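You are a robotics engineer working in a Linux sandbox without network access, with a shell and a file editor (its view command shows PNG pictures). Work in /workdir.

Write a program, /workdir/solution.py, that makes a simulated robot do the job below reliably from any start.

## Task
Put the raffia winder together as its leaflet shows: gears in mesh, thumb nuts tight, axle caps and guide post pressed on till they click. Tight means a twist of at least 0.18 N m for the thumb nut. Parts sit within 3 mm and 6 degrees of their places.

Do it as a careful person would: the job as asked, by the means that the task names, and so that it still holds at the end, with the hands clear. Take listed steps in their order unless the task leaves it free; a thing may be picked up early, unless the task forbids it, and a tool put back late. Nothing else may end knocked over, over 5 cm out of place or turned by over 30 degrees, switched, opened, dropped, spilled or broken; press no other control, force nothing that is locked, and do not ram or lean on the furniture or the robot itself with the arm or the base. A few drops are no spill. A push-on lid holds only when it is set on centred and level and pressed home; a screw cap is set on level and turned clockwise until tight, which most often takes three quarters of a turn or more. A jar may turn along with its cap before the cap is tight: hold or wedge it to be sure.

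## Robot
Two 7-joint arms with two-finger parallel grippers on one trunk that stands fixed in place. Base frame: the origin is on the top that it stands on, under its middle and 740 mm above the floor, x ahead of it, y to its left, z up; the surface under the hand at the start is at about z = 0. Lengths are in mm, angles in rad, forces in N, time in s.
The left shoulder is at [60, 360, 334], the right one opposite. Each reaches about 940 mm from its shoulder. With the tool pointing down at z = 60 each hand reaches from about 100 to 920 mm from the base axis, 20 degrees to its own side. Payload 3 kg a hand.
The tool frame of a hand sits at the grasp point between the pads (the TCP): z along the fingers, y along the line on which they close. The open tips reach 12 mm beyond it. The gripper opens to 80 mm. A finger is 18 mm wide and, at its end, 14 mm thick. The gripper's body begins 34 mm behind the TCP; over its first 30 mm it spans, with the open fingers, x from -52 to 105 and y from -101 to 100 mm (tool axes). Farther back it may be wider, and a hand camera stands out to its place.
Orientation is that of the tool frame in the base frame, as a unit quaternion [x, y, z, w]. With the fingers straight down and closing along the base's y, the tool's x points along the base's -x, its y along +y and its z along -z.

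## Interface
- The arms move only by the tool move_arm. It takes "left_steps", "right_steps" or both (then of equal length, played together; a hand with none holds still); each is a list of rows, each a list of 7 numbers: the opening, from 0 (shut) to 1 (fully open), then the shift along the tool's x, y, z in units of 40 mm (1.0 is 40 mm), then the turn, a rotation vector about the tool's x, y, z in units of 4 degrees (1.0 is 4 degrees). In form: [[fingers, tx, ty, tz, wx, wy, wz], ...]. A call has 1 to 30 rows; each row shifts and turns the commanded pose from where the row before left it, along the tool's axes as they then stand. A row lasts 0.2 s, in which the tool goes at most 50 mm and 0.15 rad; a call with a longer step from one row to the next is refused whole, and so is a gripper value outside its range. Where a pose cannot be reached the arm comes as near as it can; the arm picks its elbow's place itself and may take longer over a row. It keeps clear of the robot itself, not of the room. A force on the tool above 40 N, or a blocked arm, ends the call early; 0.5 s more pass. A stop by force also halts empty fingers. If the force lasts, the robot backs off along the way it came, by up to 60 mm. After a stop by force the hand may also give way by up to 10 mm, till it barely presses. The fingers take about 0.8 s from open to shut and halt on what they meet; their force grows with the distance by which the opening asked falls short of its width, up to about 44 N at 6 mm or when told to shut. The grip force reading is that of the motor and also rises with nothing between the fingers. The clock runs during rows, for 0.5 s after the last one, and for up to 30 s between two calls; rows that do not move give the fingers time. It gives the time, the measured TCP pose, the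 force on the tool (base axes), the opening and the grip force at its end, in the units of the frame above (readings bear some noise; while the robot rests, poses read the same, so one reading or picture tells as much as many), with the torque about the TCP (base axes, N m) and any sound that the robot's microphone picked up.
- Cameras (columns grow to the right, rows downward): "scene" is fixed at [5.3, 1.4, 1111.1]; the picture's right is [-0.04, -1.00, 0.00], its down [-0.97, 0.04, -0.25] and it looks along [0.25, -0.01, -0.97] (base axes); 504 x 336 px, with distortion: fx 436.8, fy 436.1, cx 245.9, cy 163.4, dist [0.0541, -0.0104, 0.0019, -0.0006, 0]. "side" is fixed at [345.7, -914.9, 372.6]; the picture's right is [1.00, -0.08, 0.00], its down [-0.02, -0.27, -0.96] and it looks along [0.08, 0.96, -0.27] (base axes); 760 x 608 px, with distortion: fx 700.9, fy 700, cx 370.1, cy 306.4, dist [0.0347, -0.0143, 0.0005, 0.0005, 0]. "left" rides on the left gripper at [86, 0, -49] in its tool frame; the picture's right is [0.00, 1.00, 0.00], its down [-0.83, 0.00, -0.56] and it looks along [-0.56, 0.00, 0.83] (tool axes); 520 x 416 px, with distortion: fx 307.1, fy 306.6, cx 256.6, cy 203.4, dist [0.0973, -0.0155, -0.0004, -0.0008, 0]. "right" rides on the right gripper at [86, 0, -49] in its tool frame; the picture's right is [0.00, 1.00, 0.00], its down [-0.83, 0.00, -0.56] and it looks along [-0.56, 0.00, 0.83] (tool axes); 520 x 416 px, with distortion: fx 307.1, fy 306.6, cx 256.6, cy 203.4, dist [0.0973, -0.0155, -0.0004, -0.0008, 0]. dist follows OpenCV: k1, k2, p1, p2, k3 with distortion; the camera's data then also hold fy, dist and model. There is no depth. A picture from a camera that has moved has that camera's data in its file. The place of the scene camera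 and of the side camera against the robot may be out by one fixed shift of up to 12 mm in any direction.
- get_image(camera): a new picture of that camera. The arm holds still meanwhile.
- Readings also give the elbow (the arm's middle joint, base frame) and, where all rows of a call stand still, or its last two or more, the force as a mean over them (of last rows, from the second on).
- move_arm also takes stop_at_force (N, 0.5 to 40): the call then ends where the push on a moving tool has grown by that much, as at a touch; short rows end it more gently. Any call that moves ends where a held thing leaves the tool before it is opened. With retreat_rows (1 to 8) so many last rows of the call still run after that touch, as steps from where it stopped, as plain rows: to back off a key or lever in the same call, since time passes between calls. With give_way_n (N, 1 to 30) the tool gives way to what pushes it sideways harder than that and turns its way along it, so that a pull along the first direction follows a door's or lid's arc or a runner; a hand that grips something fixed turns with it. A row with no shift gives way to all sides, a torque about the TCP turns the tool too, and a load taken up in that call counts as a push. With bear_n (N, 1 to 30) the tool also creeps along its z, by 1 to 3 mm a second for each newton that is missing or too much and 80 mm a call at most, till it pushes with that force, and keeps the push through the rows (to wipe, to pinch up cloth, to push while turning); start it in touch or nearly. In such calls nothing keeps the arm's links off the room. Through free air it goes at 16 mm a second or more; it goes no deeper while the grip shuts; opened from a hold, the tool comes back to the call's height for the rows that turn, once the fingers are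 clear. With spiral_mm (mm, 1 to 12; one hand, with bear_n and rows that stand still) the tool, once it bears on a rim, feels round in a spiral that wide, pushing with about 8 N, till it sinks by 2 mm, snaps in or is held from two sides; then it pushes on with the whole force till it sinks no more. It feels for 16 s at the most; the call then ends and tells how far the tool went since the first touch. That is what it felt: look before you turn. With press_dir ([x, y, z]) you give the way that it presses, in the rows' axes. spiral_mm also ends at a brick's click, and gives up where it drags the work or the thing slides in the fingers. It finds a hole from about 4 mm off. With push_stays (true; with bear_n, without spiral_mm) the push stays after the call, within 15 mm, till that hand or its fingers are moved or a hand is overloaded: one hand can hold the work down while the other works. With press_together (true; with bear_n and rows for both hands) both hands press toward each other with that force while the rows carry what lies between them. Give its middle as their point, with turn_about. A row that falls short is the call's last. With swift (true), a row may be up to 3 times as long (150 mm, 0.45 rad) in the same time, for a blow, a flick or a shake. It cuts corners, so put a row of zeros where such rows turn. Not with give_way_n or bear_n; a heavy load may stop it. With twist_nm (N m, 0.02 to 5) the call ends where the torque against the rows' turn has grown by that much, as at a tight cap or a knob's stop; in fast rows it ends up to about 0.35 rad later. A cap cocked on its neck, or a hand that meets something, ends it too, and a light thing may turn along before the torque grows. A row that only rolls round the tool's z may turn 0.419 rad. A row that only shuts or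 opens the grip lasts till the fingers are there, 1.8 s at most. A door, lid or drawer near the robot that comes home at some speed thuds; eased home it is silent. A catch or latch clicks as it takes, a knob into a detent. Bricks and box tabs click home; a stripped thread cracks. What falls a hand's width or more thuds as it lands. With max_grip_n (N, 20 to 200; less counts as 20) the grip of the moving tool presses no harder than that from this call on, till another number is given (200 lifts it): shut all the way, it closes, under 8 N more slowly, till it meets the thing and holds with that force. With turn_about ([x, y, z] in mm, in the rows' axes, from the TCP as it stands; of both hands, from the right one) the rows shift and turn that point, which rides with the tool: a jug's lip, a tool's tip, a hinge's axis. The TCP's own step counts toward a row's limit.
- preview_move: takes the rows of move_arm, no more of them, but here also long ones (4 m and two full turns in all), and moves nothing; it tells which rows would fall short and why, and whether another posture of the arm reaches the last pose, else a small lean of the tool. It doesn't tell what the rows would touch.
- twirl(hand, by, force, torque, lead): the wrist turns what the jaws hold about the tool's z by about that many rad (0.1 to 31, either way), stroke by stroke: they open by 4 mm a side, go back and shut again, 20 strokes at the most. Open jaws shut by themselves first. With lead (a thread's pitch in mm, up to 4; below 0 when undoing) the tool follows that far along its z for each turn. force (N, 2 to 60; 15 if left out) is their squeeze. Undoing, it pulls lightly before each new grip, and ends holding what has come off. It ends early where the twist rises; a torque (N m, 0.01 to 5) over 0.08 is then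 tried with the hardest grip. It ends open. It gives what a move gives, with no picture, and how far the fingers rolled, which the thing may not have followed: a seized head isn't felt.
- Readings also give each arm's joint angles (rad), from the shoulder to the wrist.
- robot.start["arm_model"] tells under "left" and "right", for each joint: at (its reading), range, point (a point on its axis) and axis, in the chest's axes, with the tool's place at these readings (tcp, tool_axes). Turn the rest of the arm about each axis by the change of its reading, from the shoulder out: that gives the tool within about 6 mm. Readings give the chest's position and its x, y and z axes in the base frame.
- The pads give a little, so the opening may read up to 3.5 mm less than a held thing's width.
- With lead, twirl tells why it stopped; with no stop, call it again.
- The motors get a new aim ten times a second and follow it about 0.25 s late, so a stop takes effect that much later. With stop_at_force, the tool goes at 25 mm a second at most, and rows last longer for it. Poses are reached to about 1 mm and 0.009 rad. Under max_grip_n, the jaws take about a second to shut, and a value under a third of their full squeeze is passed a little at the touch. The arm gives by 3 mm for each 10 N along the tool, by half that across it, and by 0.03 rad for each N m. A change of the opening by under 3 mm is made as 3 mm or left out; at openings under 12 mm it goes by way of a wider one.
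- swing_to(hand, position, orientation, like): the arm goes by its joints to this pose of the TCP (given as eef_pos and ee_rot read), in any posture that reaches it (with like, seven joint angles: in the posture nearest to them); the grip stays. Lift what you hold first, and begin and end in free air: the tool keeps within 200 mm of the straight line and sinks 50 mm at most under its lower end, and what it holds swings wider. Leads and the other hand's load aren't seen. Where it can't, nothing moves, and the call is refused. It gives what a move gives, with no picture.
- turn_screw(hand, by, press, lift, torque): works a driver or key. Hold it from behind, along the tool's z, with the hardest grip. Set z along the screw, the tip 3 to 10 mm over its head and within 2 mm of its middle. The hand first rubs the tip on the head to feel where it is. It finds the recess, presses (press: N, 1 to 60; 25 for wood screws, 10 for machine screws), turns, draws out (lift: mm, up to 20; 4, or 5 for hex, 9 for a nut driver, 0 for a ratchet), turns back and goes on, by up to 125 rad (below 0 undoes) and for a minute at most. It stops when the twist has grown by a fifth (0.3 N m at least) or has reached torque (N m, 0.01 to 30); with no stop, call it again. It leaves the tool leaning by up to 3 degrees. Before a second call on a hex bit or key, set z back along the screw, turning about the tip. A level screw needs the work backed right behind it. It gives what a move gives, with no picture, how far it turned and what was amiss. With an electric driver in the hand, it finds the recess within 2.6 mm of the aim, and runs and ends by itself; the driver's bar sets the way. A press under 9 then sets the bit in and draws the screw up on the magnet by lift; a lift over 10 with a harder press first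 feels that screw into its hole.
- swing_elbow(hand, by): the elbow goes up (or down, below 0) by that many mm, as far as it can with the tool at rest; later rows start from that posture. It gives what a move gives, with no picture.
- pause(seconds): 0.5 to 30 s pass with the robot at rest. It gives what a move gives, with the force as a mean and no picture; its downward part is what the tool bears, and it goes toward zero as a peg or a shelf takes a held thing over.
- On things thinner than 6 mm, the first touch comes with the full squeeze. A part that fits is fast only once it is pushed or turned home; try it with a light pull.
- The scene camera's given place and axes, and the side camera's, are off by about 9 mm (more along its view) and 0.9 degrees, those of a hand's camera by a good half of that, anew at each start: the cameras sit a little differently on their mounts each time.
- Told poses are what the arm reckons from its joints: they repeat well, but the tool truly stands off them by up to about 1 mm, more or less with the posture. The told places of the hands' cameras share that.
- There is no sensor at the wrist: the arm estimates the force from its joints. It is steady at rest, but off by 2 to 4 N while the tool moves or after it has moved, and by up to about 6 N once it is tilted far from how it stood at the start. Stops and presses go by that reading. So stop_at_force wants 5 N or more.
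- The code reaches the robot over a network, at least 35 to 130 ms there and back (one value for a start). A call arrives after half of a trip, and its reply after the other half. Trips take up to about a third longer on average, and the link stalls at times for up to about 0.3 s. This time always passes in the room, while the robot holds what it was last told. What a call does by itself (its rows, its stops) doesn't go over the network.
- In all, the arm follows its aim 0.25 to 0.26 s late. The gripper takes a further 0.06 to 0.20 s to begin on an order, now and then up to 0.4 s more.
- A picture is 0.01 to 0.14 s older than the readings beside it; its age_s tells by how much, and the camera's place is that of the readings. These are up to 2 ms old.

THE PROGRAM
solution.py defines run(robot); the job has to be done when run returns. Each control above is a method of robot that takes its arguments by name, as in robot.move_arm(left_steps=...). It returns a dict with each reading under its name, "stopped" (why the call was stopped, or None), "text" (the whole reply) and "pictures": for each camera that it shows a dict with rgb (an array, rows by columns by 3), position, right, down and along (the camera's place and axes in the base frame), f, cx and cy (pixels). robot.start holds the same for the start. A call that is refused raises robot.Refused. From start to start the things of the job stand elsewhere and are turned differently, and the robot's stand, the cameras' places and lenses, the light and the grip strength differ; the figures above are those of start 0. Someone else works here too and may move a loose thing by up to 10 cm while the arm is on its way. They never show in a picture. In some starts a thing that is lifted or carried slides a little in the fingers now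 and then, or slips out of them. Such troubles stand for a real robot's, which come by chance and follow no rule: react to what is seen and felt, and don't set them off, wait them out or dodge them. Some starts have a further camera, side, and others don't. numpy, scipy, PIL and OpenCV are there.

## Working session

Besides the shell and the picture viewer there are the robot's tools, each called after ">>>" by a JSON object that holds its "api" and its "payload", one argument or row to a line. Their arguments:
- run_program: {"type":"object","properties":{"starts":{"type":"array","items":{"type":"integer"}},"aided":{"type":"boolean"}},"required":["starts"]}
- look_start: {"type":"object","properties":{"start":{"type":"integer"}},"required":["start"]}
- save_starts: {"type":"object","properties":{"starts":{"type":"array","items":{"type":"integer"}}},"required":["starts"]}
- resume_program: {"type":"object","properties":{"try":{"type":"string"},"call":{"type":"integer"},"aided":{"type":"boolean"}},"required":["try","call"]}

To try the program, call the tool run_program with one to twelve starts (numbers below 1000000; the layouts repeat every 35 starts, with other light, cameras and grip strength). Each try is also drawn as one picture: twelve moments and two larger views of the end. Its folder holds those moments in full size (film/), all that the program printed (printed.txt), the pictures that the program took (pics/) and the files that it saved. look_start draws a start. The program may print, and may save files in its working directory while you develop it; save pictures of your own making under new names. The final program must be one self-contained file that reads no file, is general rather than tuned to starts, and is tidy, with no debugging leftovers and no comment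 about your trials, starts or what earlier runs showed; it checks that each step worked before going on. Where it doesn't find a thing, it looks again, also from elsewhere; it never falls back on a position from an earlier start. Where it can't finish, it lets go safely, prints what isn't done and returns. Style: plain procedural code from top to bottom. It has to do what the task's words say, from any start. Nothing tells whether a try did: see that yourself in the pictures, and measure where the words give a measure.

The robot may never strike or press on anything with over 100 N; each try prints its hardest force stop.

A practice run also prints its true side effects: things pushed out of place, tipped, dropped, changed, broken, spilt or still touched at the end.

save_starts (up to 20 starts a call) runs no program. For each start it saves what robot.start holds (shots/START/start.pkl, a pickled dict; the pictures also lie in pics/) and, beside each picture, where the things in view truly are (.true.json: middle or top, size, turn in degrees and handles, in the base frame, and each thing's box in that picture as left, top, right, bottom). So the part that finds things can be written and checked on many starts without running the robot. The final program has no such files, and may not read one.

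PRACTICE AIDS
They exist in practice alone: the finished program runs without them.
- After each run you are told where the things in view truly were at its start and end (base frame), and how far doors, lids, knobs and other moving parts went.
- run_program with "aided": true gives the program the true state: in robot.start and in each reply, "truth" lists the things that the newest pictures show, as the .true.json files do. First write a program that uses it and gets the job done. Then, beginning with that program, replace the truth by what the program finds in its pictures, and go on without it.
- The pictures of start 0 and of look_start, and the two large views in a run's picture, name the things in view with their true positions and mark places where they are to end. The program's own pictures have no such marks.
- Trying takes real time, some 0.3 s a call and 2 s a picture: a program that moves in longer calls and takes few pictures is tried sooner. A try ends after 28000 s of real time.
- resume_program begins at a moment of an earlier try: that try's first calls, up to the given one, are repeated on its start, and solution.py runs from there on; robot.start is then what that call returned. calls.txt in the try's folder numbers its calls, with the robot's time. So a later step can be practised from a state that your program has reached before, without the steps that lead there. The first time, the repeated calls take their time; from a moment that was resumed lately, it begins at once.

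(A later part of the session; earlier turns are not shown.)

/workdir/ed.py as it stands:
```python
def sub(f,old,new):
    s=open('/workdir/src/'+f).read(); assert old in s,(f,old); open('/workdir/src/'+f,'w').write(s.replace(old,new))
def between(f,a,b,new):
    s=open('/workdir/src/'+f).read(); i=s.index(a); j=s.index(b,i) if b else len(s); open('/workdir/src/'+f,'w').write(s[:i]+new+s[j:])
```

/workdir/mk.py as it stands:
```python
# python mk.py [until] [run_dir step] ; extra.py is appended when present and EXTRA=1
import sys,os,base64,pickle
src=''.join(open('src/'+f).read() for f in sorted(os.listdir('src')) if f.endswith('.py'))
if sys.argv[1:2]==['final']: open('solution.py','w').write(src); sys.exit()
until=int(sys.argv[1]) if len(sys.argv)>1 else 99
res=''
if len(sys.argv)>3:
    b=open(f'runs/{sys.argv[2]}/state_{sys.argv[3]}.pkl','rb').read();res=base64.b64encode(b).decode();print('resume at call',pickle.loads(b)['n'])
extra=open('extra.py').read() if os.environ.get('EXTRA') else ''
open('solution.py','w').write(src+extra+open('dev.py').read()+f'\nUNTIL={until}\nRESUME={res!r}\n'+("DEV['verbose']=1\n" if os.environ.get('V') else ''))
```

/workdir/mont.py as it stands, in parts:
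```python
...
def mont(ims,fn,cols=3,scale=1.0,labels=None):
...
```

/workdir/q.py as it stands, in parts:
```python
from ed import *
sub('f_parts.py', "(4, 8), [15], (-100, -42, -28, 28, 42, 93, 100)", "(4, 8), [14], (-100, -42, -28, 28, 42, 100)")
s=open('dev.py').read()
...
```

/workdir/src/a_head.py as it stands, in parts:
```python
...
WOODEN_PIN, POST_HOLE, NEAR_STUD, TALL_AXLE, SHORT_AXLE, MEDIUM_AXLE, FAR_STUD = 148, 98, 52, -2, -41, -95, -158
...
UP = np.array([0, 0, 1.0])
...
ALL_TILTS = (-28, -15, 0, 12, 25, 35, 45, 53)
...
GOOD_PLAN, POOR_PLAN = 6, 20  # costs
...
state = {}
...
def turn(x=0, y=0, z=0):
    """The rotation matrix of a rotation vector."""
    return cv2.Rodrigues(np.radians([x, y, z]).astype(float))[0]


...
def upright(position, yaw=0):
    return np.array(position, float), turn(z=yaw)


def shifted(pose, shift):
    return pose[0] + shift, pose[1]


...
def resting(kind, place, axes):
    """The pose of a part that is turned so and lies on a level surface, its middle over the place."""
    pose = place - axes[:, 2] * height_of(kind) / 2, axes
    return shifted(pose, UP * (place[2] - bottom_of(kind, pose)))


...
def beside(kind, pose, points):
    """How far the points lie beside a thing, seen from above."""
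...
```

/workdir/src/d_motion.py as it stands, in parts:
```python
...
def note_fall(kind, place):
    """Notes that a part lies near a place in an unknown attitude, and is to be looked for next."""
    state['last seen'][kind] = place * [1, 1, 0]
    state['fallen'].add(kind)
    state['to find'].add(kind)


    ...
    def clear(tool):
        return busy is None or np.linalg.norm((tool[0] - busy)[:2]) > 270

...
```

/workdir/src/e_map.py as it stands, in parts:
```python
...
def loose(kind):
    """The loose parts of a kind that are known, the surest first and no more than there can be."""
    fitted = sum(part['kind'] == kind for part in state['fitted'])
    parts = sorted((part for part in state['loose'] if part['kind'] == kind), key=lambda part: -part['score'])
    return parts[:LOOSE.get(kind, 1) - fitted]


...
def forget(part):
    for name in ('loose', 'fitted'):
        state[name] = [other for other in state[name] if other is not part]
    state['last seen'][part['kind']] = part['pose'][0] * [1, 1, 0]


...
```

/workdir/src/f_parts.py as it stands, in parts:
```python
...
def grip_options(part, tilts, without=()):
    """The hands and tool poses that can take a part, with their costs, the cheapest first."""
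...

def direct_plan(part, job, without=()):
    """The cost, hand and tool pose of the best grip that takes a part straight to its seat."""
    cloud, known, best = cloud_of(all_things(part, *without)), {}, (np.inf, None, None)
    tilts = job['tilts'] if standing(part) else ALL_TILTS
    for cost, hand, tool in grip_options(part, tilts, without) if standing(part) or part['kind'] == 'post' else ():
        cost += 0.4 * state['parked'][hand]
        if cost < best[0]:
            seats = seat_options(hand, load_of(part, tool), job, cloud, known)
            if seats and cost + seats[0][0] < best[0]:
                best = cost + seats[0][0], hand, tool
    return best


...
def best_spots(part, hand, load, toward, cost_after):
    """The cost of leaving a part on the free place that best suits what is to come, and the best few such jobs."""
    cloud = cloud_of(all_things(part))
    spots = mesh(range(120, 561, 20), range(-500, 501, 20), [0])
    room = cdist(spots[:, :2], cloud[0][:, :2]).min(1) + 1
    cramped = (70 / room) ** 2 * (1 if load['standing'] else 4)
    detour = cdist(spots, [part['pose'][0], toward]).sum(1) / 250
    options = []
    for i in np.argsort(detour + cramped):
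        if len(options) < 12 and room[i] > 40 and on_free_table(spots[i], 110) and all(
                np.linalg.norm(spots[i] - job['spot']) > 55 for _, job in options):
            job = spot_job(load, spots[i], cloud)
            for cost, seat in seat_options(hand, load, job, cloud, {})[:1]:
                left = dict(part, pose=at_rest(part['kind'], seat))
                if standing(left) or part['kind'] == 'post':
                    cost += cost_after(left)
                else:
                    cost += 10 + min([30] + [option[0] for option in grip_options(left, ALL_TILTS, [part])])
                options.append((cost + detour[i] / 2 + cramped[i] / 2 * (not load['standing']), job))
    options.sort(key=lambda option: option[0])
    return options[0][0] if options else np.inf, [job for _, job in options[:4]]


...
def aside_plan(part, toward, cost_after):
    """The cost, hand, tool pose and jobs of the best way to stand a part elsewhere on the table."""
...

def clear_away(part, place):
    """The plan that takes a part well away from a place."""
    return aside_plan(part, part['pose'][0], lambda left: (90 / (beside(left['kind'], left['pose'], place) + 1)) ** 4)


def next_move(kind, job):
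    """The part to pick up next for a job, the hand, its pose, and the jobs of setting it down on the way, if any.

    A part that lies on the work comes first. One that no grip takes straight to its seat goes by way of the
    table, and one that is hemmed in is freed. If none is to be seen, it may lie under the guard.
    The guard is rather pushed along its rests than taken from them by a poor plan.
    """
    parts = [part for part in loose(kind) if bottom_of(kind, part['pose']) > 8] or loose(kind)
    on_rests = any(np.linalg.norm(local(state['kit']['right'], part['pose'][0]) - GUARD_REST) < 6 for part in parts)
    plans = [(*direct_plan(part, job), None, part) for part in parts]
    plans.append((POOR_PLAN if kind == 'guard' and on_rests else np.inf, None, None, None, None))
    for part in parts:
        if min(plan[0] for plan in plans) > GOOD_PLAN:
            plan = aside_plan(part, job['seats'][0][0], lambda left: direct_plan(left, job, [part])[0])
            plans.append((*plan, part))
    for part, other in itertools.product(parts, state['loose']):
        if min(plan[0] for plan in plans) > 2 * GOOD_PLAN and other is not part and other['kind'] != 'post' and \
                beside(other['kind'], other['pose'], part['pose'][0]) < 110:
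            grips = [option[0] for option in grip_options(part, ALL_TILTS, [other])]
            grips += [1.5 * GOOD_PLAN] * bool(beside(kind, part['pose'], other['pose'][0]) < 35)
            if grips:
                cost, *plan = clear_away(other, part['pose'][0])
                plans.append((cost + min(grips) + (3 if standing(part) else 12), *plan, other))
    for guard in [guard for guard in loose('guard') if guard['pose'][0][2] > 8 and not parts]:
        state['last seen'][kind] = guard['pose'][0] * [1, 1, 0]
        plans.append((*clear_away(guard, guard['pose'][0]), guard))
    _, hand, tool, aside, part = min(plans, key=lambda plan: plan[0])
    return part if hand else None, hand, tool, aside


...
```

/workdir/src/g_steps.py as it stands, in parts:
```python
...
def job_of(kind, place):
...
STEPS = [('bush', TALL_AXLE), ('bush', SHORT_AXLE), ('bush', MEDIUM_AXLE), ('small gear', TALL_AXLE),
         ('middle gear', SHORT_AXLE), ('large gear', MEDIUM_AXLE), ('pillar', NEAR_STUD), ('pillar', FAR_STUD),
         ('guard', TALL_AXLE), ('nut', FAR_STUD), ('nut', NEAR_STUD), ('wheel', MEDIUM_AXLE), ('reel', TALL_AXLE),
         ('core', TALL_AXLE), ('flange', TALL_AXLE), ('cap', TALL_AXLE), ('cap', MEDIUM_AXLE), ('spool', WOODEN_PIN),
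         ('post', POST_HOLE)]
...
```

View /workdir/runs/059_start251/film.png

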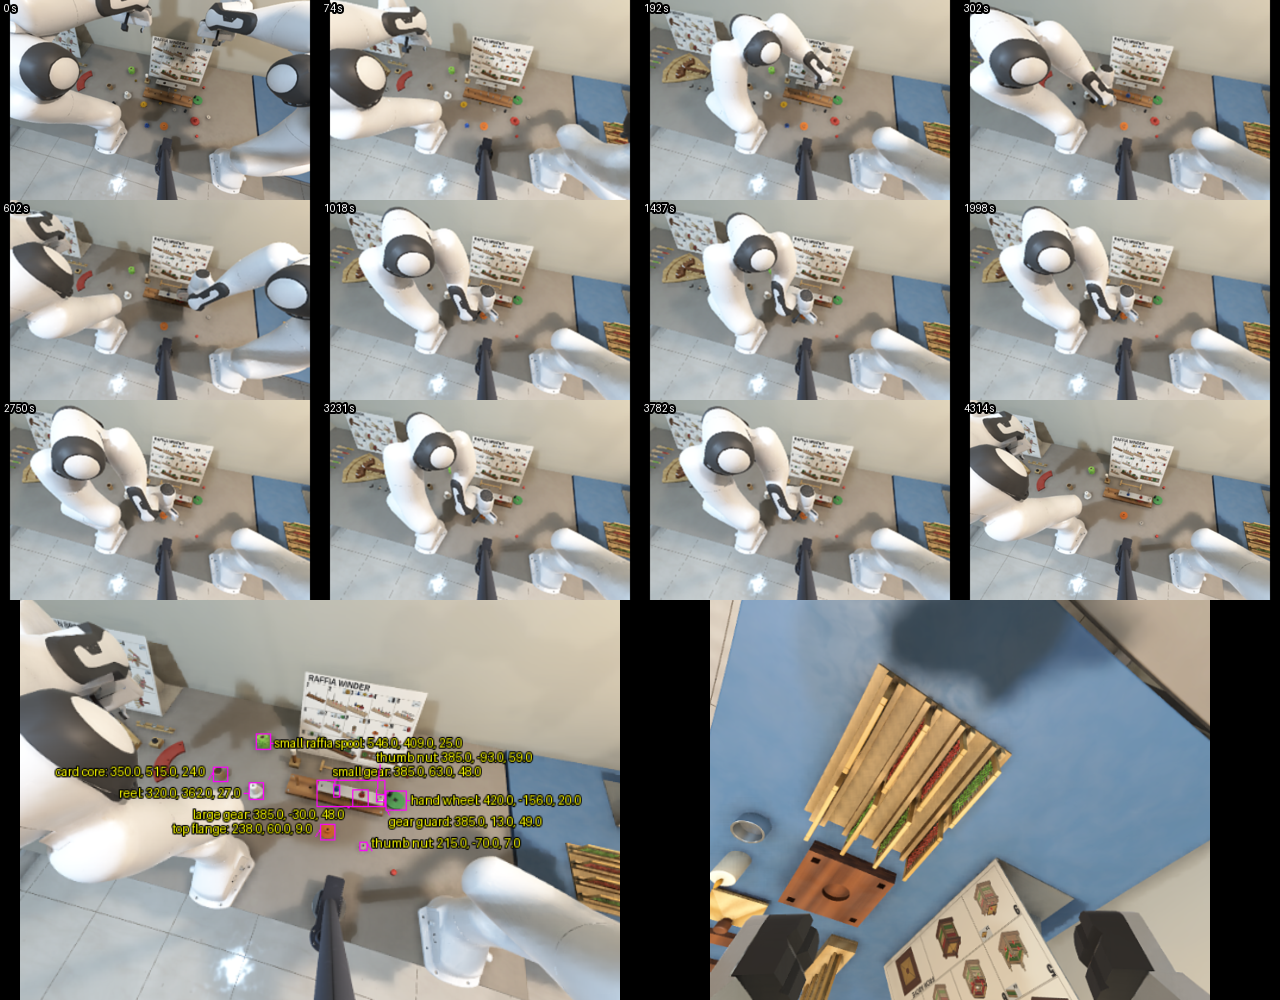

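```bash
cd /workdir && export OMP_NUM_THREADS=1 OPENBLAS_NUM_THREADS=1 PYTHONPATH=.:$PYTHONPATH; ls runs/059_start251/pics | head -6; ls runs/059_start251/pics | tail -4; cat runs/059_start251/pics/$(ls runs/059_start251/pics | grep json | sed -n 50p); echo; cat mont.py; cat dev.py; cat rz.py; cat tv.py
```

```text
000_left.json
000_left.png
000_right.json
000_right.png
000_scene.json
000_scene.png
990_left.json
990_left.png
996_left.json
996_left.png
{"position": [165.0, 102.0, 97.9], "right": [0.4969, 0.8678, -0.0011], "down": [0.7182, -0.4105, 0.5619], "along": [0.4871, -0.2799, -0.8273], "f": 307.1, "cx": 256.6, "cy": 203.4, "fy": 306.6, "dist": [0.0973, -0.0155, -0.0004, -0.0008, 0], "model": "radial", "age_s": 0.054}
import cv2,numpy as np
def mont(ims,fn,cols=3,scale=1.0,labels=None):
    out=[]
    for i,im in enumerate(ims):
        im=np.ascontiguousarray(im)
        if scale!=1: im=cv2.resize(im,None,fx=scale,fy=scale,interpolation=cv2.INTER_CUBIC if scale>1 else cv2.INTER_AREA)
        else: im=im.copy()
        if labels: cv2.putText(im,str(labels[i]),(4,16),0,0.5,(255,0,255),1,cv2.LINE_AA)
        out.append(im)
    H=max(o.shape[0] for o in out);W=max(o.shape[1] for o in out)
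    out=[np.pad(o,((0,H-o.shape[0]),(0,W-o.shape[1]),(0,0))) for o in out]
    while len(out)%cols: out.append(out[0]*0)
    g=np.vstack([np.hstack(out[i:i+cols]) for i in range(0,len(out),cols)])
    cv2.imwrite(fn,g[:,:,::-1])


# DEV ONLY
import pickle, base64, traceback, time
np.set_printoptions(suppress=True, precision=1, linewidth=200)
DEV = dict(n=0, log=[], tag='', cpu=0)
NAME={'brass bush':'bush','hand wheel':'wheel','card core':'core','top flange':'flange','small raffia spool':'spool','thumb nut':'nut','gear guard':'guard'}
def say(*a):
    with open('dev.txt', 'a') as f: print(f'[{DEV["n"]}]', *a, file=f)
def _wrap(name, after=None, before=None):
    f = globals().get(name)
    if f is None: return
    def g(*a, **k):
        pre = before(*a, **k) if before else None
        r = f(*a, **k)
        if after: after(r, pre, *a, **k)
        return r
    globals()[name] = g
def _truth(kind, near):
    T = DEV.get('truth') or []
    T = T['things'] if isinstance(T, dict) else T
    L = [x for x in T if NAME.get(x['name'], x['name']) == kind]
    if not L: return None
    x = min(L, key=lambda x: np.linalg.norm(np.array(x['centre']) - near))
    return x
def _err(kind, pose):
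    x = _truth(kind, pose[0])
    if x is None: return ''
    c = placed(pose, [0, 0, height_of(kind) / 2])
    s = f'err {c - np.array(x["centre"])} tilt {x["tilt"]}'
    if 'period' in SHAPES[kind]:
        s += f' yawerr {wrap(yaw_of(pose[1]) - x["yaw"] - (11.25 if kind == "middle gear" else 90 if kind == "guard" else 0), 360 / SHAPES[kind].get("teeth", 2 if kind=="guard" else 4)):.1f}'
    return s
def _call(r, pre, control, **k):
    DEV['n'] += 1
    if control == 'get_image':
        DEV['truth'] = r.get('truth')
        DEV['log'].append(dict(name=f'{DEV["n"]} {DEV["tag"]}', hand=k['camera'], pic=r['pictures'][k['camera']], truth=r.get('truth'),
                               r={a: b for a, b in state['reading'].items() if a != 'pictures'},
                               state=pickle.dumps({a: b for a, b in state.items() if a not in ('robot', 'reading')})))
    elif control == 'preview_move':
        if 'every row' not in r['text']: say('PREVIEW', r['text'][:160].replace('\n', ' '))
    else:
        extra = [l for l in r['text'].split('\n') if not l.startswith(('left_', 'right_', 't:', 'chest', 'left joints', 'right joints', 'stop', 'truth', 'head pan'))]
        h = k.get('hand') or ('left' if 'left_steps' in k else 'right')
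        if r['stopped'] or extra or DEV.get('verbose'):
            say(' ', control[:5], h[0], tool_pose(h)[0], 'F', np.array(r[h + '_force']), 'Mz', r[h + '_moment'][2], 'w', r[h + '_grip_width'], '|', (r['stopped'] or '')[11:95], '|', ' '.join(extra)[:300])
        if abs(r[h + '_joint angles'][2]) > 0.9 and abs(DEV.get('q3' + h, 0)) <= 0.9: say('ELBOW', h, np.array(r[h + '_joint angles']), r[h + '_elbow'])
        DEV['q3' + h] = r[h + '_joint angles'][2]
def _d(h, t):
    c = to_polar(h, t); return f'{h[0]}{c[1]:.0f} y{c[3]:.0f} t{c[4]:.0f} ro{c[5]:.0f}'
_wrap('call', _call)
_wrap('pick_up', lambda r, pre, part, hand, tool: say('pick', part['kind'], part['pose'][0], _d(hand, tool), 'score', round(part['score'], 2), r, *(['LEAN', round(lean_of(part['kind'], part['pose']))] if lean_of(part['kind'], part['pose']) > 3 else []), 'w', grip_width(hand), _err(part['kind'], part['pose'])))
def _cg(r, pre, hand, view):
    load = state['load'][hand]
    if not load: return
    say('grip', np.round(r, 2), 'moved', load['grip'][0] - pre[0], turn_vector(load['grip'][1] @ pre[1].T), _err(load['kind'], compose(view['tool'], load['grip'])))
_wrap('check_grip', _cg, lambda hand, view: state['load'][hand]['grip'])
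_wrap('bring_over', lambda r, pre, hand, job: say('over', _d(hand, tool_pose(hand)), *(('seat', r[0], 'shift', (r[0] - job['seats'][0][0])) if r else ('NONE',))))
_wrap('lower', lambda r, pre, hand, seat, job: say('lowered', r, round(underside(hand), 1), 'off', (placed(tool_pose(hand), state['load'][hand]['grip'][0]) - seat[0])[:2]))
def _conf(r, pre, hand, kind, seat):
    say('confirm', r, 'seat yaw', round(yaw_of(seat[1]), 1))
_wrap('on_pin', lambda r, pre, view, kind, seat, rises: say('on pin', r[0][0] - seat[0], 'yaw', round(yaw_of(r[0][1]), 1), 'match', round(r[1], 2), _err(kind, r[0])))
_wrap('confirm', _conf)
_wrap('set_down', lambda r, pre, hand, job: say('set down', r, tool_pose(hand)[0], _d(hand, tool_pose(hand))))
for _n in ('post', 'guard'): _wrap('find_' + _n, lambda r, pre, views, *a, kind=_n: say('find', kind, len(views), local(state['kit']['right'], middle_of(kind, r[0])), half_length(kind, r[0]), round(r[1], 2), round(lean_of(kind, r[0])), _err(kind, r[0])))
_wrap('shove', lambda r, pre, part: say('shove', r, part['kind']))
_wrap('stuck_on_pin', lambda r, *a: say('stuck', r))
_wrap('caught_by_pin', lambda r, *a: say('caught', bool(r)))
_wrap('search_for', lambda r, pre, kinds: len(kinds) == 1 and say('found', [(p['pose'][0].round().tolist(), round(lean_of(p['kind'], p['pose'])), round(float(p['score']), 2), _err(p['kind'], p['pose'])) for p in loose(kinds[0])]), lambda kinds: say('search', [k for k in kinds if missing(k) > 0], [(p['kind'], round(p['score'], 2)) for p in state['loose'] if p['score'] < SURE]))
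_wrap('calibrate_hand', lambda r, pre, hand, kit: say('calib', hand, r[0], r[1][0], round(yaw_of(r[1][1]), 2), len(r[2])))
_wrap('survey', lambda r, pre: say('survey', 'leaflet', [local(state['kit']['right'], f['pose'][0]) for f in state['fixed'] if f['kind'] == 'leaflet'], ' '.join(f'{p["kind"]}:{p["score"]:.2f}' for p in state['loose'])))
def _save(i):
    pickle.dump(dict({a: b for a, b in state.items() if a not in ('robot', 'reading')}, n=DEV['n'], i=i), open(f'state_{i}.pkl', 'wb'))
def _fit_before(kind, *a):
    i = len(state['fitted']); _save(i); DEV['tag'] = kind
    say('=====', i, kind, 't', state['reading']['t'])
    if i >= UNTIL: raise KeyboardInterrupt
_wrap('fit', None, _fit_before)
_run = run
def run(robot):
    global survey, STEPS
    if RESUME:
        saved = pickle.loads(base64.b64decode(RESUME))
        DEV['n'] = saved.pop('n'); STEPS = STEPS[saved.pop('i'):]
        survey = lambda: state.update({'fallen': set(), 'to find': set(), 'elusive': set(), **saved})
        def _begin(robot): state.update(robot=robot, reading=robot.start, clicked=False)
        globals()['begin'] = _begin
    try:
        _run(robot)
    except KeyboardInterrupt:
        pass
    except Exception:
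        print(traceback.format_exc()[-1500:])
    finally:
        say('end t', state['reading']['t'], 'cpu', round(time.process_time()))
        pickle.dump(DEV['log'], open('log.pkl', 'wb'))
# python rz.py run call kind: state file for resuming at a picture call; builds solution.py
import sys,pickle,os
run,n,kind=sys.argv[1:4]
if not os.path.exists(f'runs/{run}/state_c{n}.pkl'):
    l=next(x for x in pickle.load(open(f'runs/{run}/log.pkl','rb')) if x['name'].split()[0]==n)
    s=pickle.loads(l['state']);s['to find']={kind};s.update(n=int(n),i=len(s['fitted']));s.setdefault('touches',0)
    s['loose']=[p for p in s['loose'] if p['kind']!=kind or kind in('bush','nut','cap','pillar')]
    pickle.dump(s,open(f'runs/{run}/state_c{n}.pkl','wb'))
s=pickle.load(open(f'runs/{run}/state_c{n}.pkl','rb'))
os.system(f'python mk.py {s["i"]+1} {run} c{n}')
import os,pickle,json,time,sys
exec(''.join(open('src/'+f).read() for f in sorted(os.listdir('src')) if f.endswith('.py')))
from mont import mont
np.set_printoptions(suppress=True,precision=2,linewidth=200)
def truth(s):
    return json.load(open(f'shots/{s%35}/pics/000_scene.true.json'))['things']
def truekit(s):
    g=[x for x in truth(s) if x['name']=='gear guard'][0];R=turn(z=g['yaw']+90)
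    return np.array([*g['centre'][:2],0])-R@[115,0,0],R
def toolpose(r,h): return np.array(r[h+'_eef_pos'],float),Rotation.from_quat(r[h+'_ee_rot']).as_matrix()
def lview(l):
    h=l['hand']
    v=make_view(l['pic']) if h=='scene' else make_view(l['pic'],toolpose(l['r'],h),l['r'][h+'_grip_width'])
    v['rgb']=l['pic']['rgb'];v['name']=l['name'];v['hand']=h;return v
def draw(v,X,scale=1,col=(0,255,0),im=None):
    if im is None: im=cv2.resize(v['rgb'],None,fx=scale,fy=scale,interpolation=cv2.INTER_CUBIC)
    for u in project(v,X): cv2.circle(im,(int(round((u[0]+.5)*scale-.5)),int(round((u[1]+.5)*scale-.5))),int(scale>1.4),col,-1)
    return im
def drawthing(v,kind,pose,scale=1,im=None,col=(0,255,0)):
    return draw(v,placed(pose,edges_in(v,kind,pose)[0]),scale,col,im)
NAME={'brass bush':'bush','hand wheel':'wheel','card core':'core','top flange':'flange','small raffia spool':'spool','thumb nut':'nut','gear guard':'guard'}
def trueparts(T):
    out=[]
    for x in T:
        k=NAME.get(x['name'],x['name'])
        if k in SHAPES: out.append(dict(kind=k,pose=upright([*x['centre'][:2],x['foot_top_z'][0]],x['yaw']+(11.25 if k=='middle gear' else 90 if k=='guard' else 0)),tilt=x['tilt']))
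    return out
def loadlog(run): return pickle.load(open(f'runs/{run}/log.pkl','rb'))
def sview(l,final=None):
    """view as the program saw it, with state restored"""
    state.clear(); state['elusive']=set(); state.update(pickle.loads(l['state'])); state['reading']=l['r']
    if final: state['fix']=final['fix']
    h=l['hand']; v=make_view(l['pic'],opening=l['r'][h+'_grip_width']); v['tool']=compose(v['told'],inverse(state['mount'][h]))
    v=corrected(v,state['fix'][h]); v['rgb']=l['pic']['rgb']; v['name']=l['name']; v['hand']=h; return v
def nview(run,l):
    """view with state restored and the camera calibrated anew"""
    F=pickle.load(open('fix24.pkl','rb'));s=int(run.split('start')[1])
    if not run.startswith('024'): return sview(l)
    v=sview(l,dict(fix={h:F[s,h][0] for h in HANDS}));state['kit']={h:F[s,h][1] for h in HANDS};return v
def crop(v,im,centre,scale,half=110):
    u=(project(v,np.array(centre))*scale).astype(int);h=int(half*scale)
    im=np.pad(im,((h,h),(h,h),(0,0)));u=np.clip(u,0,[im.shape[1]-2*h,im.shape[0]-2*h]);return im[u[1]:u[1]+2*h,u[0]:u[0]+2*h]
def nearest_truth(l,kind,pos):
    T=l['truth'];T=T['things'] if isinstance(T,dict) else T or []
    T=[x for x in T if NAME.get(x['name'],x['name'])==kind]
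    return min(T,key=lambda x:np.linalg.norm(np.array(x['centre'])-pos)) if T else None
```

```bash
cd /workdir && awk '{t=$2; if (NR>1 && t-p>8) print $0, "gap", t-p; p=t}' runs/059_start251/calls.txt | head -150
```

```text
76 121.9 s preview_move gap 30.1
282 478.5 s preview_move gap 15.6
301 526.3 s preview_move gap 14.6
333 583.6 s move_arm gap 9.8
334 592.9 s move_arm gap 9.3
335 602.5 s move_arm gap 9.6
336 611.7 s move_arm gap 9.2
337 621.8 s move_arm gap 10.1
338 631.2 s move_arm gap 9.4
339 640.9 s move_arm gap 9.7
340 650.6 s move_arm gap 9.7
351 691.3 s preview_move gap 24.8
373 752.9 s preview_move gap 29.9
386 785.6 s move_arm gap 13.4
395 813.2 s preview_move gap 15.5
398 828.8 s move_arm gap 13.3
407 853.6 s preview_move gap 15
410 870.0 s move_arm gap 14.1
419 896.5 s preview_move gap 16.5
422 912.6 s move_arm gap 13.9
431 937.4 s preview_move gap 14.9
434 953.5 s move_arm gap 13.8
443 978.2 s preview_move gap 14.7
446 993.4 s move_arm gap 12.9
455 1017.8 s preview_move gap 14.4
458 1032.7 s move_arm gap 12.6
467 1058.8 s preview_move gap 16.3
470 1075.2 s move_arm gap 14.2
479 1101.1 s preview_move gap 16.1
482 1117.2 s move_arm gap 13.8
491 1143.0 s preview_move gap 16
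494 1157.9 s move_arm gap 12.6
503 1183.0 s preview_move gap 15.2
506 1199.6 s move_arm gap 14.3
515 1224.3 s preview_move gap 14.5
518 1239.2 s move_arm gap 12.6
527 1263.4 s preview_move gap 14.3
530 1278.2 s move_arm gap 12.5
539 1302.1 s preview_move gap 13.6
542 1317.1 s move_arm gap 12.7
551 1341.2 s preview_move gap 14.2
554 1356.9 s move_arm gap 13.4
563 1381.5 s preview_move gap 14.4
566 1397.0 s move_arm gap 13.3
575 1421.2 s preview_move gap 14.4
578 1437.3 s move_arm gap 13.9
587 1462.1 s preview_move gap 15.1
590 1478.4 s move_arm gap 14
599 1511.0 s preview_move gap 24
602 1528.9 s move_arm gap 14.5
611 1554.2 s preview_move gap 15.2
614 1572.3 s move_arm gap 15.8
623 1597.4 s preview_move gap 14.9
626 1615.3 s move_arm gap 15.7
635 1640.6 s preview_move gap 15
638 1657.1 s move_arm gap 14.3
647 1679.7 s preview_move gap 12.8
650 1696.1 s move_arm gap 14.1
661 1736.0 s preview_move gap 28.5
664 1756.5 s move_arm gap 17
673 1782.6 s preview_move gap 16.3
676 1801.8 s move_arm gap 16.9
685 1826.4 s preview_move gap 14.9
688 1842.9 s move_arm gap 14.2
697 1867.8 s preview_move gap 14.9
700 1886.3 s move_arm gap 16.2
709 1912.2 s preview_move gap 16
712 1930.8 s move_arm gap 16.3
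721 1955.7 s preview_move gap 14.7
724 1973.6 s move_arm gap 15.7
733 1998.1 s preview_move gap 14.5
736 2016.4 s move_arm gap 16.1
745 2042.0 s preview_move gap 15.6
748 2060.5 s move_arm gap 16.2
757 2086.6 s preview_move gap 15.8
760 2104.7 s move_arm gap 15.8
769 2129.9 s preview_move gap 15.4
772 2147.8 s move_arm gap 15.6
781 2174.4 s preview_move gap 17.2
784 2193.7 s move_arm gap 17
793 2220.6 s preview_move gap 16.9
796 2239.5 s move_arm gap 16.6
805 2266.7 s preview_move gap 17.2
808 2285.2 s move_arm gap 16.2
817 2309.6 s preview_move gap 14.4
820 2326.6 s move_arm gap 14.8
829 2350.2 s preview_move gap 14.1
832 2369.2 s move_arm gap 16.7
841 2394.2 s preview_move gap 14.9
844 2411.3 s move_arm gap 14.8
853 2436.9 s preview_move gap 15.6
856 2455.6 s move_arm gap 16.4
865 2480.4 s preview_move gap 14.8
868 2498.5 s move_arm gap 15.8
877 2523.4 s preview_move gap 14.8
880 2540.9 s move_arm gap 15.2
889 2565.8 s preview_move gap 15.3
892 2585.1 s move_arm gap 17
901 2611.7 s preview_move gap 16.8
904 2629.8 s move_arm gap 15.8
913 2655.1 s preview_move gap 15.3
916 2674.7 s move_arm gap 17.3
925 2701.4 s preview_move gap 16.7
928 2721.4 s move_arm gap 17.6
937 2747.7 s preview_move gap 16.4
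940 2765.9 s move_arm gap 15.9
949 2794.1 s preview_move gap 18.2
952 2813.7 s move_arm gap 17.3
961 2840.6 s preview_move gap 16.9
964 2860.4 s move_arm gap 17.5
973 2884.7 s preview_move gap 14.7
976 2901.9 s move_arm gap 15
985 2929.6 s preview_move gap 17.9
988 2948.8 s move_arm gap 17
997 2987.3 s preview_move gap 30
1000 3006.3 s move_arm gap 15.3
1009 3031.4 s preview_move gap 15.2
1012 3048.8 s move_arm gap 15.2
1021 3075.2 s preview_move gap 16.6
1024 3093.8 s move_arm gap 16.3
1033 3119.3 s preview_move gap 15.7
1036 3136.8 s move_arm gap 15.3
1045 3162.3 s preview_move gap 15.7
1048 3181.6 s move_arm gap 17.1
1057 3211.0 s preview_move gap 19.2
1060 3230.5 s move_arm gap 17.2
1069 3259.2 s preview_move gap 18.4
1072 3279.0 s move_arm gap 17.5
1081 3306.5 s preview_move gap 17.7
1084 3324.9 s move_arm gap 16.1
1093 3352.2 s preview_move gap 17.1
1096 3371.7 s move_arm gap 17.3
1105 3398.6 s preview_move gap 16.8
1108 3418.0 s move_arm gap 17.1
1117 3446.4 s preview_move gap 17.9
1120 3465.6 s move_arm gap 16.9
1129 3492.2 s preview_move gap 16.3
1132 3510.8 s move_arm gap 16.3
1141 3537.7 s preview_move gap 16.7
1144 3555.5 s move_arm gap 15.5
1153 3581.3 s preview_move gap 16
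1156 3599.0 s move_arm gap 15.4
1165 3622.0 s preview_move gap 13.1
1168 3638.8 s move_arm gap 14.5
1177 3661.8 s preview_move gap 13.3
1180 3678.2 s move_arm gap 14.1
1189 3701.9 s preview_move gap 13.7
1192 3719.1 s move_arm gap 14.9
1201 3743.0 s preview_move gap 13.6
1204 3759.3 s move_arm gap 14.1
```

```bash
cd /workdir && export OMP_NUM_THREADS=1 OPENBLAS_NUM_THREADS=1 PYTHONPATH=.:$PYTHONPATH; sed -n 345,420p runs/059_start251/calls.txt | tr '\n' ';'; echo; ls runs/059_start251/pics | grep png | sort -n | awk -F_ '$1>340 && $1<470' | tr '\n' ' '
cat > t.py <<'E'
from mont import mont
import cv2,glob,os
fs=sorted(glob.glob('runs/059_start251/pics/*.png'),key=lambda f:int(os.path.basename(f).split('_')[0]))
fs=[f for f in fs if 345<int(os.path.basename(f).split('_')[0])<425][:12]
mont([cv2.imread(f)[:,:,::-1] for f in fs],'v/a.png',4,0.8,[os.path.basename(f) for f in fs])
E
python t.py
```

```text
345 661.0 s move_arm;346 662.0 s move_arm;347 663.4 s move_arm;348 664.9 s move_arm;349 666.3 s move_arm;350 666.5 s get_image;351 691.3 s preview_move;352 693.7 s move_arm;353 693.8 s get_image;354 697.6 s move_arm;355 698.8 s move_arm;356 700.1 s move_arm;357 700.3 s preview_move;358 703.1 s move_arm;359 703.1 s get_image;360 705.9 s move_arm;361 706.9 s move_arm;362 708.3 s move_arm;363 709.7 s preview_move;364 712.1 s move_arm;365 712.2 s get_image;366 716.0 s move_arm;367 717.0 s move_arm;368 718.5 s move_arm;369 718.6 s preview_move;370 721.3 s move_arm;371 722.9 s move_arm;372 723.0 s get_image;373 752.9 s preview_move;374 754.9 s move_arm;375 757.0 s move_arm;376 759.0 s move_arm;377 761.0 s move_arm;378 761.1 s preview_move;379 763.1 s move_arm;380 765.1 s move_arm;381 767.1 s move_arm;382 769.1 s move_arm;383 771.1 s move_arm;384 772.1 s move_arm;385 772.2 s get_image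;386 785.6 s move_arm;387 786.8 s move_arm;388 788.0 s move_arm;389 788.1 s preview_move;390 792.5 s move_arm;391 792.6 s get_image;392 795.3 s move_arm;393 796.3 s move_arm;394 797.7 s move_arm;395 813.2 s preview_move;396 815.4 s move_arm;397 815.5 s get_image;398 828.8 s move_arm;399 830.0 s move_arm;400 831.1 s move_arm;401 831.3 s preview_move;402 833.5 s move_arm;403 833.5 s get_image;404 836.2 s move_arm;405 837.2 s move_arm;406 838.6 s move_arm;407 853.6 s preview_move;408 855.8 s move_arm;409 855.9 s get_image;410 870.0 s move_arm;411 871.2 s move_arm;412 872.4 s move_arm;413 872.6 s preview_move;414 874.8 s move_arm;415 874.9 s get_image;416 877.6 s move_arm;417 878.6 s move_arm;418 880.0 s move_arm;419 896.5 s preview_move;420 898.7 s move_arm;
344_right.png 351_right.png 358_right.png 361_right.png 368_right.png 395_right.png 399_right.png 405_right.png 411_right.png 418_right.png 432_left.png 439_left.png 445_left.png 451_left.png 458_left.png 464_left.png 
```

View /workdir/v/a.png

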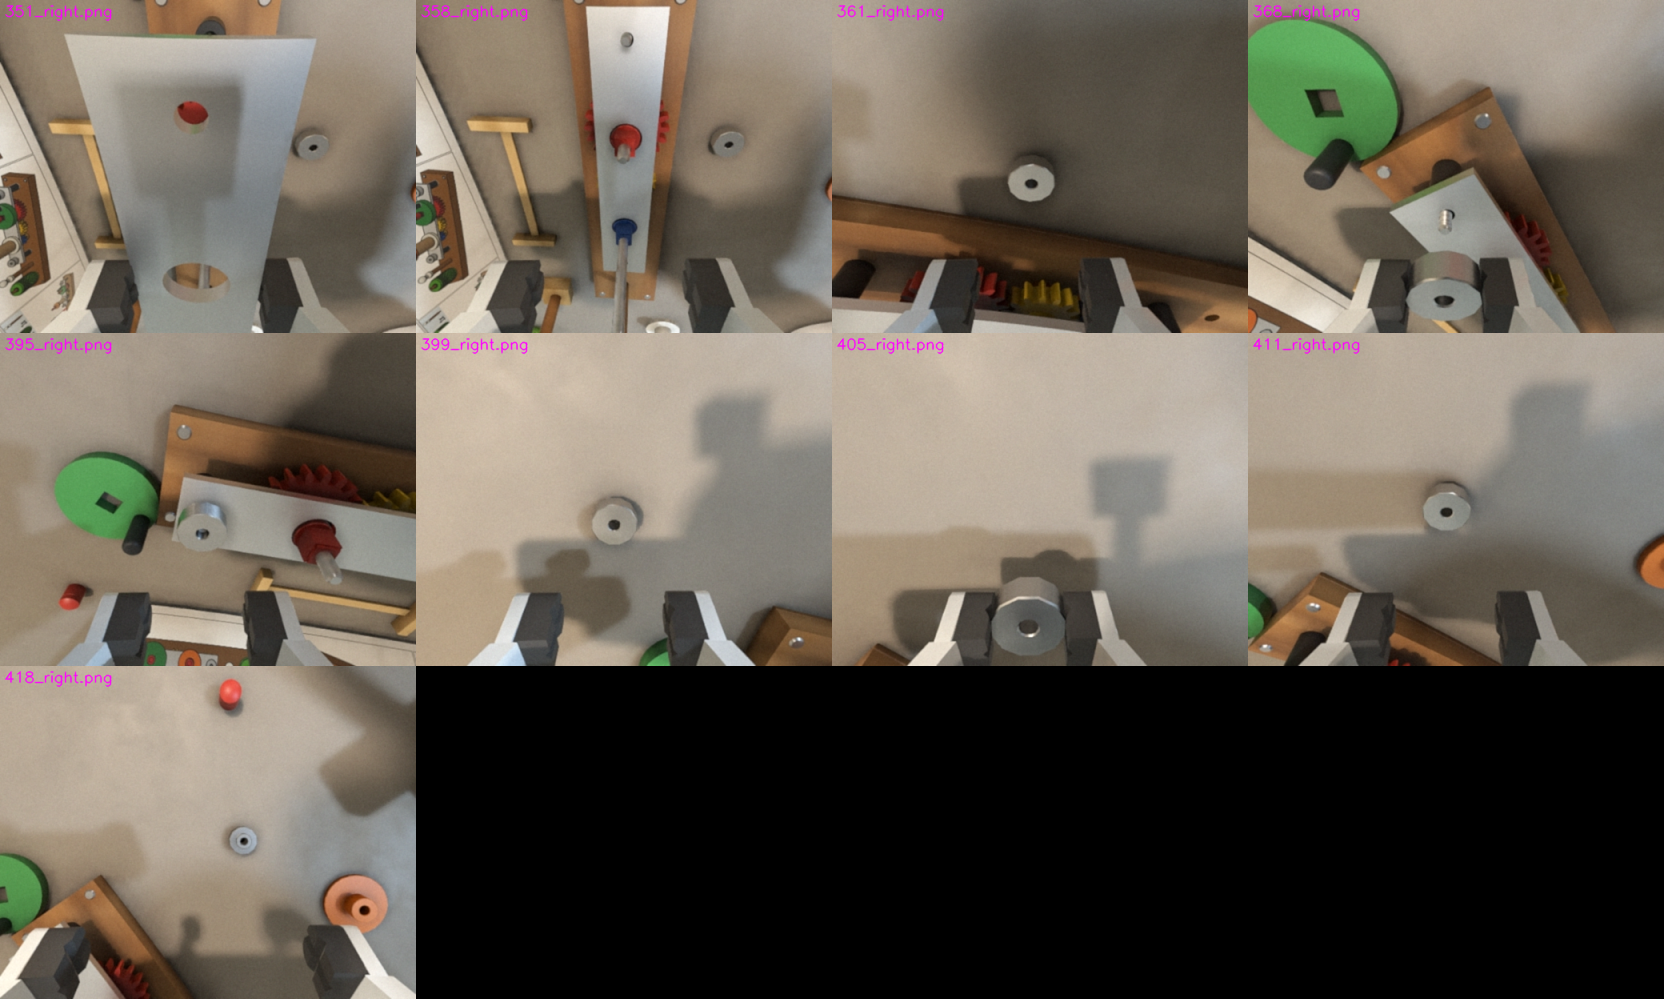

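```bash
cd /workdir && export OMP_NUM_THREADS=1 OPENBLAS_NUM_THREADS=1 PYTHONPATH=.:$PYTHONPATH; python mk.py 0
```

```text
(no output)
```

>>> {"api": "run_program", "payload": {
  "starts": [251],
  "aided": true
}}

```text
start 251: the program ran to its end; ended at 144 s after 89 calls; force stops 0; side effects: none; picture: runs/060_start251/film.png
truly, at the start (base frame, mm): brass bush middle [322.0, 106.0, 5.0], turned 74.0 degrees; brass bush middle [469.0, 349.0, 5.0], turned 112.0 degrees; brass bush middle [461.0, 19.0, 5.0], turned 39.0 degrees; large gear middle [253.0, -157.0, 20.0], turned -164.0 degrees; small gear middle [137.0, 153.0, 20.0], turned -62.0 degrees; middle gear middle [281.0, 222.0, 9.0], turned -113.0 degrees; pillar middle [234.0, 434.0, 14.0], turned -90.0 degrees; pillar middle [306.0, -81.0, 14.0], turned 43.0 degrees; gear guard middle [500.0, 65.0, 15.0], turned -90.0 degrees; hand wheel middle [420.0, -156.0, 20.0], turned 62.0 degrees; reel middle [320.0, 362.0, 27.0], turned -35.0 degrees; card core middle [350.0, 515.0, 24.0], turned -143.0 degrees; top flange middle [164.0, 40.0, 9.0], turned -137.0 degrees; small raffia spool middle [546.0, 409.0, 25.0], turned 95.0 degrees; thumb nut middle [304.0, -242.0, 7.0], turned 119.0 degrees; thumb nut middle [296.0, -5.0, 7.0], turned -140.0 degrees
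truly, at the end (base frame, mm): brass bush middle [322.0, 106.0, 5.0], turned 74.0 degrees; brass bush middle [469.0, 349.0, 5.0], turned 112.0 degrees; brass bush middle [461.0, 19.0, 5.0], turned 39.0 degrees; large gear middle [253.0, -157.0, 20.0], turned -164.0 degrees; small gear middle [137.0, 153.0, 20.0], turned -62.0 degrees; middle gear middle [281.0, 222.0, 9.0], turned -113.0 degrees; pillar middle [234.0, 434.0, 14.0], turned -90.0 degrees; pillar middle [306.0, -81.0, 14.0], turned 43.0 degrees; gear guard middle [500.0, 65.0, 15.0], turned -90.0 degrees; hand wheel middle [420.0, -156.0, 20.0], turned 62.0 degrees; reel middle [320.0, 362.0, 27.0], turned -35.0 degrees; card core middle [350.0, 515.0, 24.0], turned -143.0 degrees; top flange middle [164.0, 40.0, 9.0], turned -137.0 degrees; small raffia spool middle [546.0, 409.0, 25.0], turned 95.0 degrees; thumb nut middle [304.0, -242.0, 7.0], turned 119.0 degrees; thumb nut middle [296.0, -5.0, 7.0], turned -140.0 degrees
```

```bash
cd /workdir && export OMP_NUM_THREADS=1 OPENBLAS_NUM_THREADS=1 PYTHONPATH=.:$PYTHONPATH; cat > t1.py <<'E'
from tv import *
import copy
def staged(run, step, keep=()):
    """state of a run's survey, with the first steps fitted"""
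    s=pickle.load(open(f'runs/{run}/state_0.pkl','rb')); state.clear(); state.update(s)
    for kind,place in STEPS[:step]:
        job=job_of(kind,place); seat=shifted(job['seats'][0],-UP*job.get('sinks',0))
        p=loose(kind)[-1]; forget(p); state['fitted'].append(dict(kind=kind,pose=seat))
    state['last seen']={}
    return s
if __name__=='__main__':
    staged('060_start251',10)
    state['loose']=[p for p in state['loose'] if p['kind']!='nut']
    state['fallen'].add('nut'); state['parked']=dict(left=True,right=False)
    nut=dict(kind='nut',pose=resting('nut',np.array([215,-70,0.]),turn(y=180)),score=0.7,eye=np.array([200,0,200.]))
    state['loose'].append(nut)
    job=job_of('nut',NEAR_STUD)
    for fl in ([164,40,0],[238,60,0]):
        flange=loose('flange')[0]; flange['pose']=upright(fl)
        t=time.time()
        a=aside_plan(nut,job['seats'][0][0],lambda left: direct_plan(left,job,[nut])[0]); print('aside',a[0],a[1],[j['spot'] for j in a[3]],time.time()-t)
        print('grips',[round(o[0],1) for o in grip_options(nut,ALL_TILTS)[:3]],[round(o[0],1) for o in grip_options(nut,ALL_TILTS,[flange])[:3]])
        c=clear_away(flange,nut['pose'][0]); print('clear',c[0],[j['spot'] for j in c[3]])
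        m=next_move('nut',job); print(m[0]['kind'],m[1])
E
python t1.py
```

```text
aside 21.494481825678236 right [array([ 240., -140.,    0.]), array([ 360., -300.,    0.]), array([ 280., -200.,    0.]), array([ 400., -360.,    0.])] 14.224519491195679
grips [np.float64(2.8), np.float64(2.8), np.float64(2.9)] [np.float64(2.7), np.float64(2.8), np.float64(2.9)]
clear 2.00692927105273 [array([260., 100.,   0.]), array([120.,  60.,   0.]), array([180.,  40.,   0.]), array([240.,  40.,   0.])]
flange left
aside 19.600949832965068 right [array([ 400., -360.,    0.]), array([ 360., -300.,    0.]), array([ 240., -140.,    0.]), array([ 280., -200.,    0.])] 15.80925726890564
grips [np.float64(2.7), np.float64(2.8), np.float64(2.9)] [np.float64(2.7), np.float64(2.8), np.float64(2.9)]
clear 1.7698951191330814 [array([240.,  60.,   0.]), array([260., 120.,   0.]), array([120.,  60.,   0.]), array([180.,  40.,   0.])]
flange left
```

```bash
cd /workdir && export OMP_NUM_THREADS=1 OPENBLAS_NUM_THREADS=1 PYTHONPATH=.:$PYTHONPATH; cat > t.py <<'E'
from ed import *
between('f_parts.py','def clear_away(part, place):','def next_move(kind, job):','''def clear_away(part, place):
    """The plan that takes a part well away from a place, and clearly farther than it is."""
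    def nearness(left):
        before, after = (beside(part['kind'], thing['pose'], place) for thing in (part, left))
        return (90 / (after + 1)) ** 4 if after > before + 25 else np.inf

    return aside_plan(part, part['pose'][0], nearness)


def grip_cost(part, without=()):
    return min([np.inf] + [option[0] for option in grip_options(part, ALL_TILTS, without)])


''')
sub('f_parts.py','''            grips = [option[0] for option in grip_options(part, ALL_TILTS, [other])]
            grips += [1.5 * GOOD_PLAN] * bool(beside(kind, part['pose'], other['pose'][0]) < 35)
''','''            freed = grip_cost(part, [other])
            grips = [freed] * bool(freed < grip_cost(part) - 2)
            grips += [1.5 * GOOD_PLAN] * bool(beside(kind, part['pose'], other['pose'][0]) < 35)
''')
E
cat ed.py; python t.py; grep -n "def next_move" src/f_parts.py; sed -n '/^def clear_away/,/^def blocked/p' src/f_parts.py
```

```text
def sub(f,old,new):
    s=open('/workdir/src/'+f).read(); assert old in s,(f,old); open('/workdir/src/'+f,'w').write(s.replace(old,new))
def between(f,a,b,new):
    s=open('/workdir/src/'+f).read(); i=s.index(a); j=s.index(b,i) if b else len(s); open('/workdir/src/'+f,'w').write(s[:i]+new+s[j:])
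319:def next_move(kind, job):
def clear_away(part, place):
    """The plan that takes a part well away from a place, and clearly farther than it is."""
    def nearness(left):
        before, after = (beside(part['kind'], thing['pose'], place) for thing in (part, left))
        return (90 / (after + 1)) ** 4 if after > before + 25 else np.inf

    return aside_plan(part, part['pose'][0], nearness)


def grip_cost(part, without=()):
    return min([np.inf] + [option[0] for option in grip_options(part, ALL_TILTS, without)])


def next_move(kind, job):
    """The part to pick up next for a job, the hand, its pose, and the jobs of setting it down on the way, if any.

    A part that lies on the work comes first. One that no grip takes straight to its seat goes by way of the
    table, and one that is hemmed in is freed. If none is to be seen, it may lie under the guard.
    The guard is rather pushed along its rests than taken from them by a poor plan.
    """
    parts = [part for part in loose(kind) if bottom_of(kind, part['pose']) > 8] or loose(kind)
    on_rests = any(np.linalg.norm(local(state['kit']['right'], part['pose'][0]) - GUARD_REST) < 6 for part in parts)
    plans = [(*direct_plan(part, job), None, part) for part in parts]
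    plans.append((POOR_PLAN if kind == 'guard' and on_rests else np.inf, None, None, None, None))
    for part in parts:
        if min(plan[0] for plan in plans) > GOOD_PLAN:
            plan = aside_plan(part, job['seats'][0][0], lambda left: direct_plan(left, job, [part])[0])
            plans.append((*plan, part))
    for part, other in itertools.product(parts, state['loose']):
        if min(plan[0] for plan in plans) > 2 * GOOD_PLAN and other is not part and other['kind'] != 'post' and \
                beside(other['kind'], other['pose'], part['pose'][0]) < 110:
            freed = grip_cost(part, [other])
            grips = [freed] * bool(freed < grip_cost(part) - 2)
            grips += [1.5 * GOOD_PLAN] * bool(beside(kind, part['pose'], other['pose'][0]) < 35)
            if grips:
                cost, *plan = clear_away(other, part['pose'][0])
                plans.append((cost + min(grips) + (3 if standing(part) else 12), *plan, other))
    for guard in [guard for guard in loose('guard') if guard['pose'][0][2] > 8 and not parts]:
        state['last seen'][kind] = guard['pose'][0] * [1, 1, 0]
        plans.append((*clear_away(guard, guard['pose'][0]), guard))
    _, hand, tool, aside, part = min(plans, key=lambda plan: plan[0])
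    return part if hand else None, hand, tool, aside


def blocked(part, points, shift):
```

```bash
cd /workdir && export OMP_NUM_THREADS=1 OPENBLAS_NUM_THREADS=1 PYTHONPATH=.:$PYTHONPATH; cat > t.py <<'E'
from ed import *
g='''def grip_cost(part, without=()):
    return min([np.inf] + [option[0] for option in grip_options(part, ALL_TILTS, without)])


'''
sub('f_parts.py',g,'')
sub('f_parts.py','def direct_plan(part',g+'def direct_plan(part')
sub('f_parts.py',"cost += 10 + min([30] + [option[0] for option in grip_options(left, ALL_TILTS, [part])])","cost += 10 + min(30, grip_cost(left, [part]))")
E
python t.py; python t1.py
cat > t2.py <<'E'
from t1 import *
staged('060_start251',10)
state['loose']=[p for p in state['loose'] if p['kind']!='nut']
for p in state['fitted']:
    y={'large gear':-180,'small gear':-90,'middle gear':-135+11.25}.get(p['kind'])
    if y is not None: p['pose']=upright(p['pose'][0],y)
state['parked']=dict(left=True,right=False); note_fall('nut',np.array([230,-60,0.]))
state.update(n=372,i=10)
pickle.dump(dict(state),open('runs/059_start251/state_c372.pkl','wb'))
E
python t2.py; python mk.py 11 059_start251 c372
```

```text
aside 21.494481825678236 right [array([ 240., -140.,    0.]), array([ 360., -300.,    0.]), array([ 280., -200.,    0.]), array([ 400., -360.,    0.])] 15.45970630645752
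grips [np.float64(2.8), np.float64(2.8), np.float64(2.9)] [np.float64(2.7), np.float64(2.8), np.float64(2.9)]
clear 2.00692927105273 [array([260., 100.,   0.]), array([120.,  60.,   0.]), array([200., 100.,   0.]), array([280., 160.,   0.])]
nut right
aside 19.600949832965068 right [array([ 400., -360.,    0.]), array([ 360., -300.,    0.]), array([ 240., -140.,    0.]), array([ 280., -200.,    0.])] 17.275584936141968
grips [np.float64(2.7), np.float64(2.8), np.float64(2.9)] [np.float64(2.7), np.float64(2.8), np.float64(2.9)]
clear 1.9318822431026241 [array([260., 120.,   0.]), array([120.,  60.,   0.]), array([200., 100.,   0.]), array([ 280., -220.,    0.])]
nut right
resume at call 372
```

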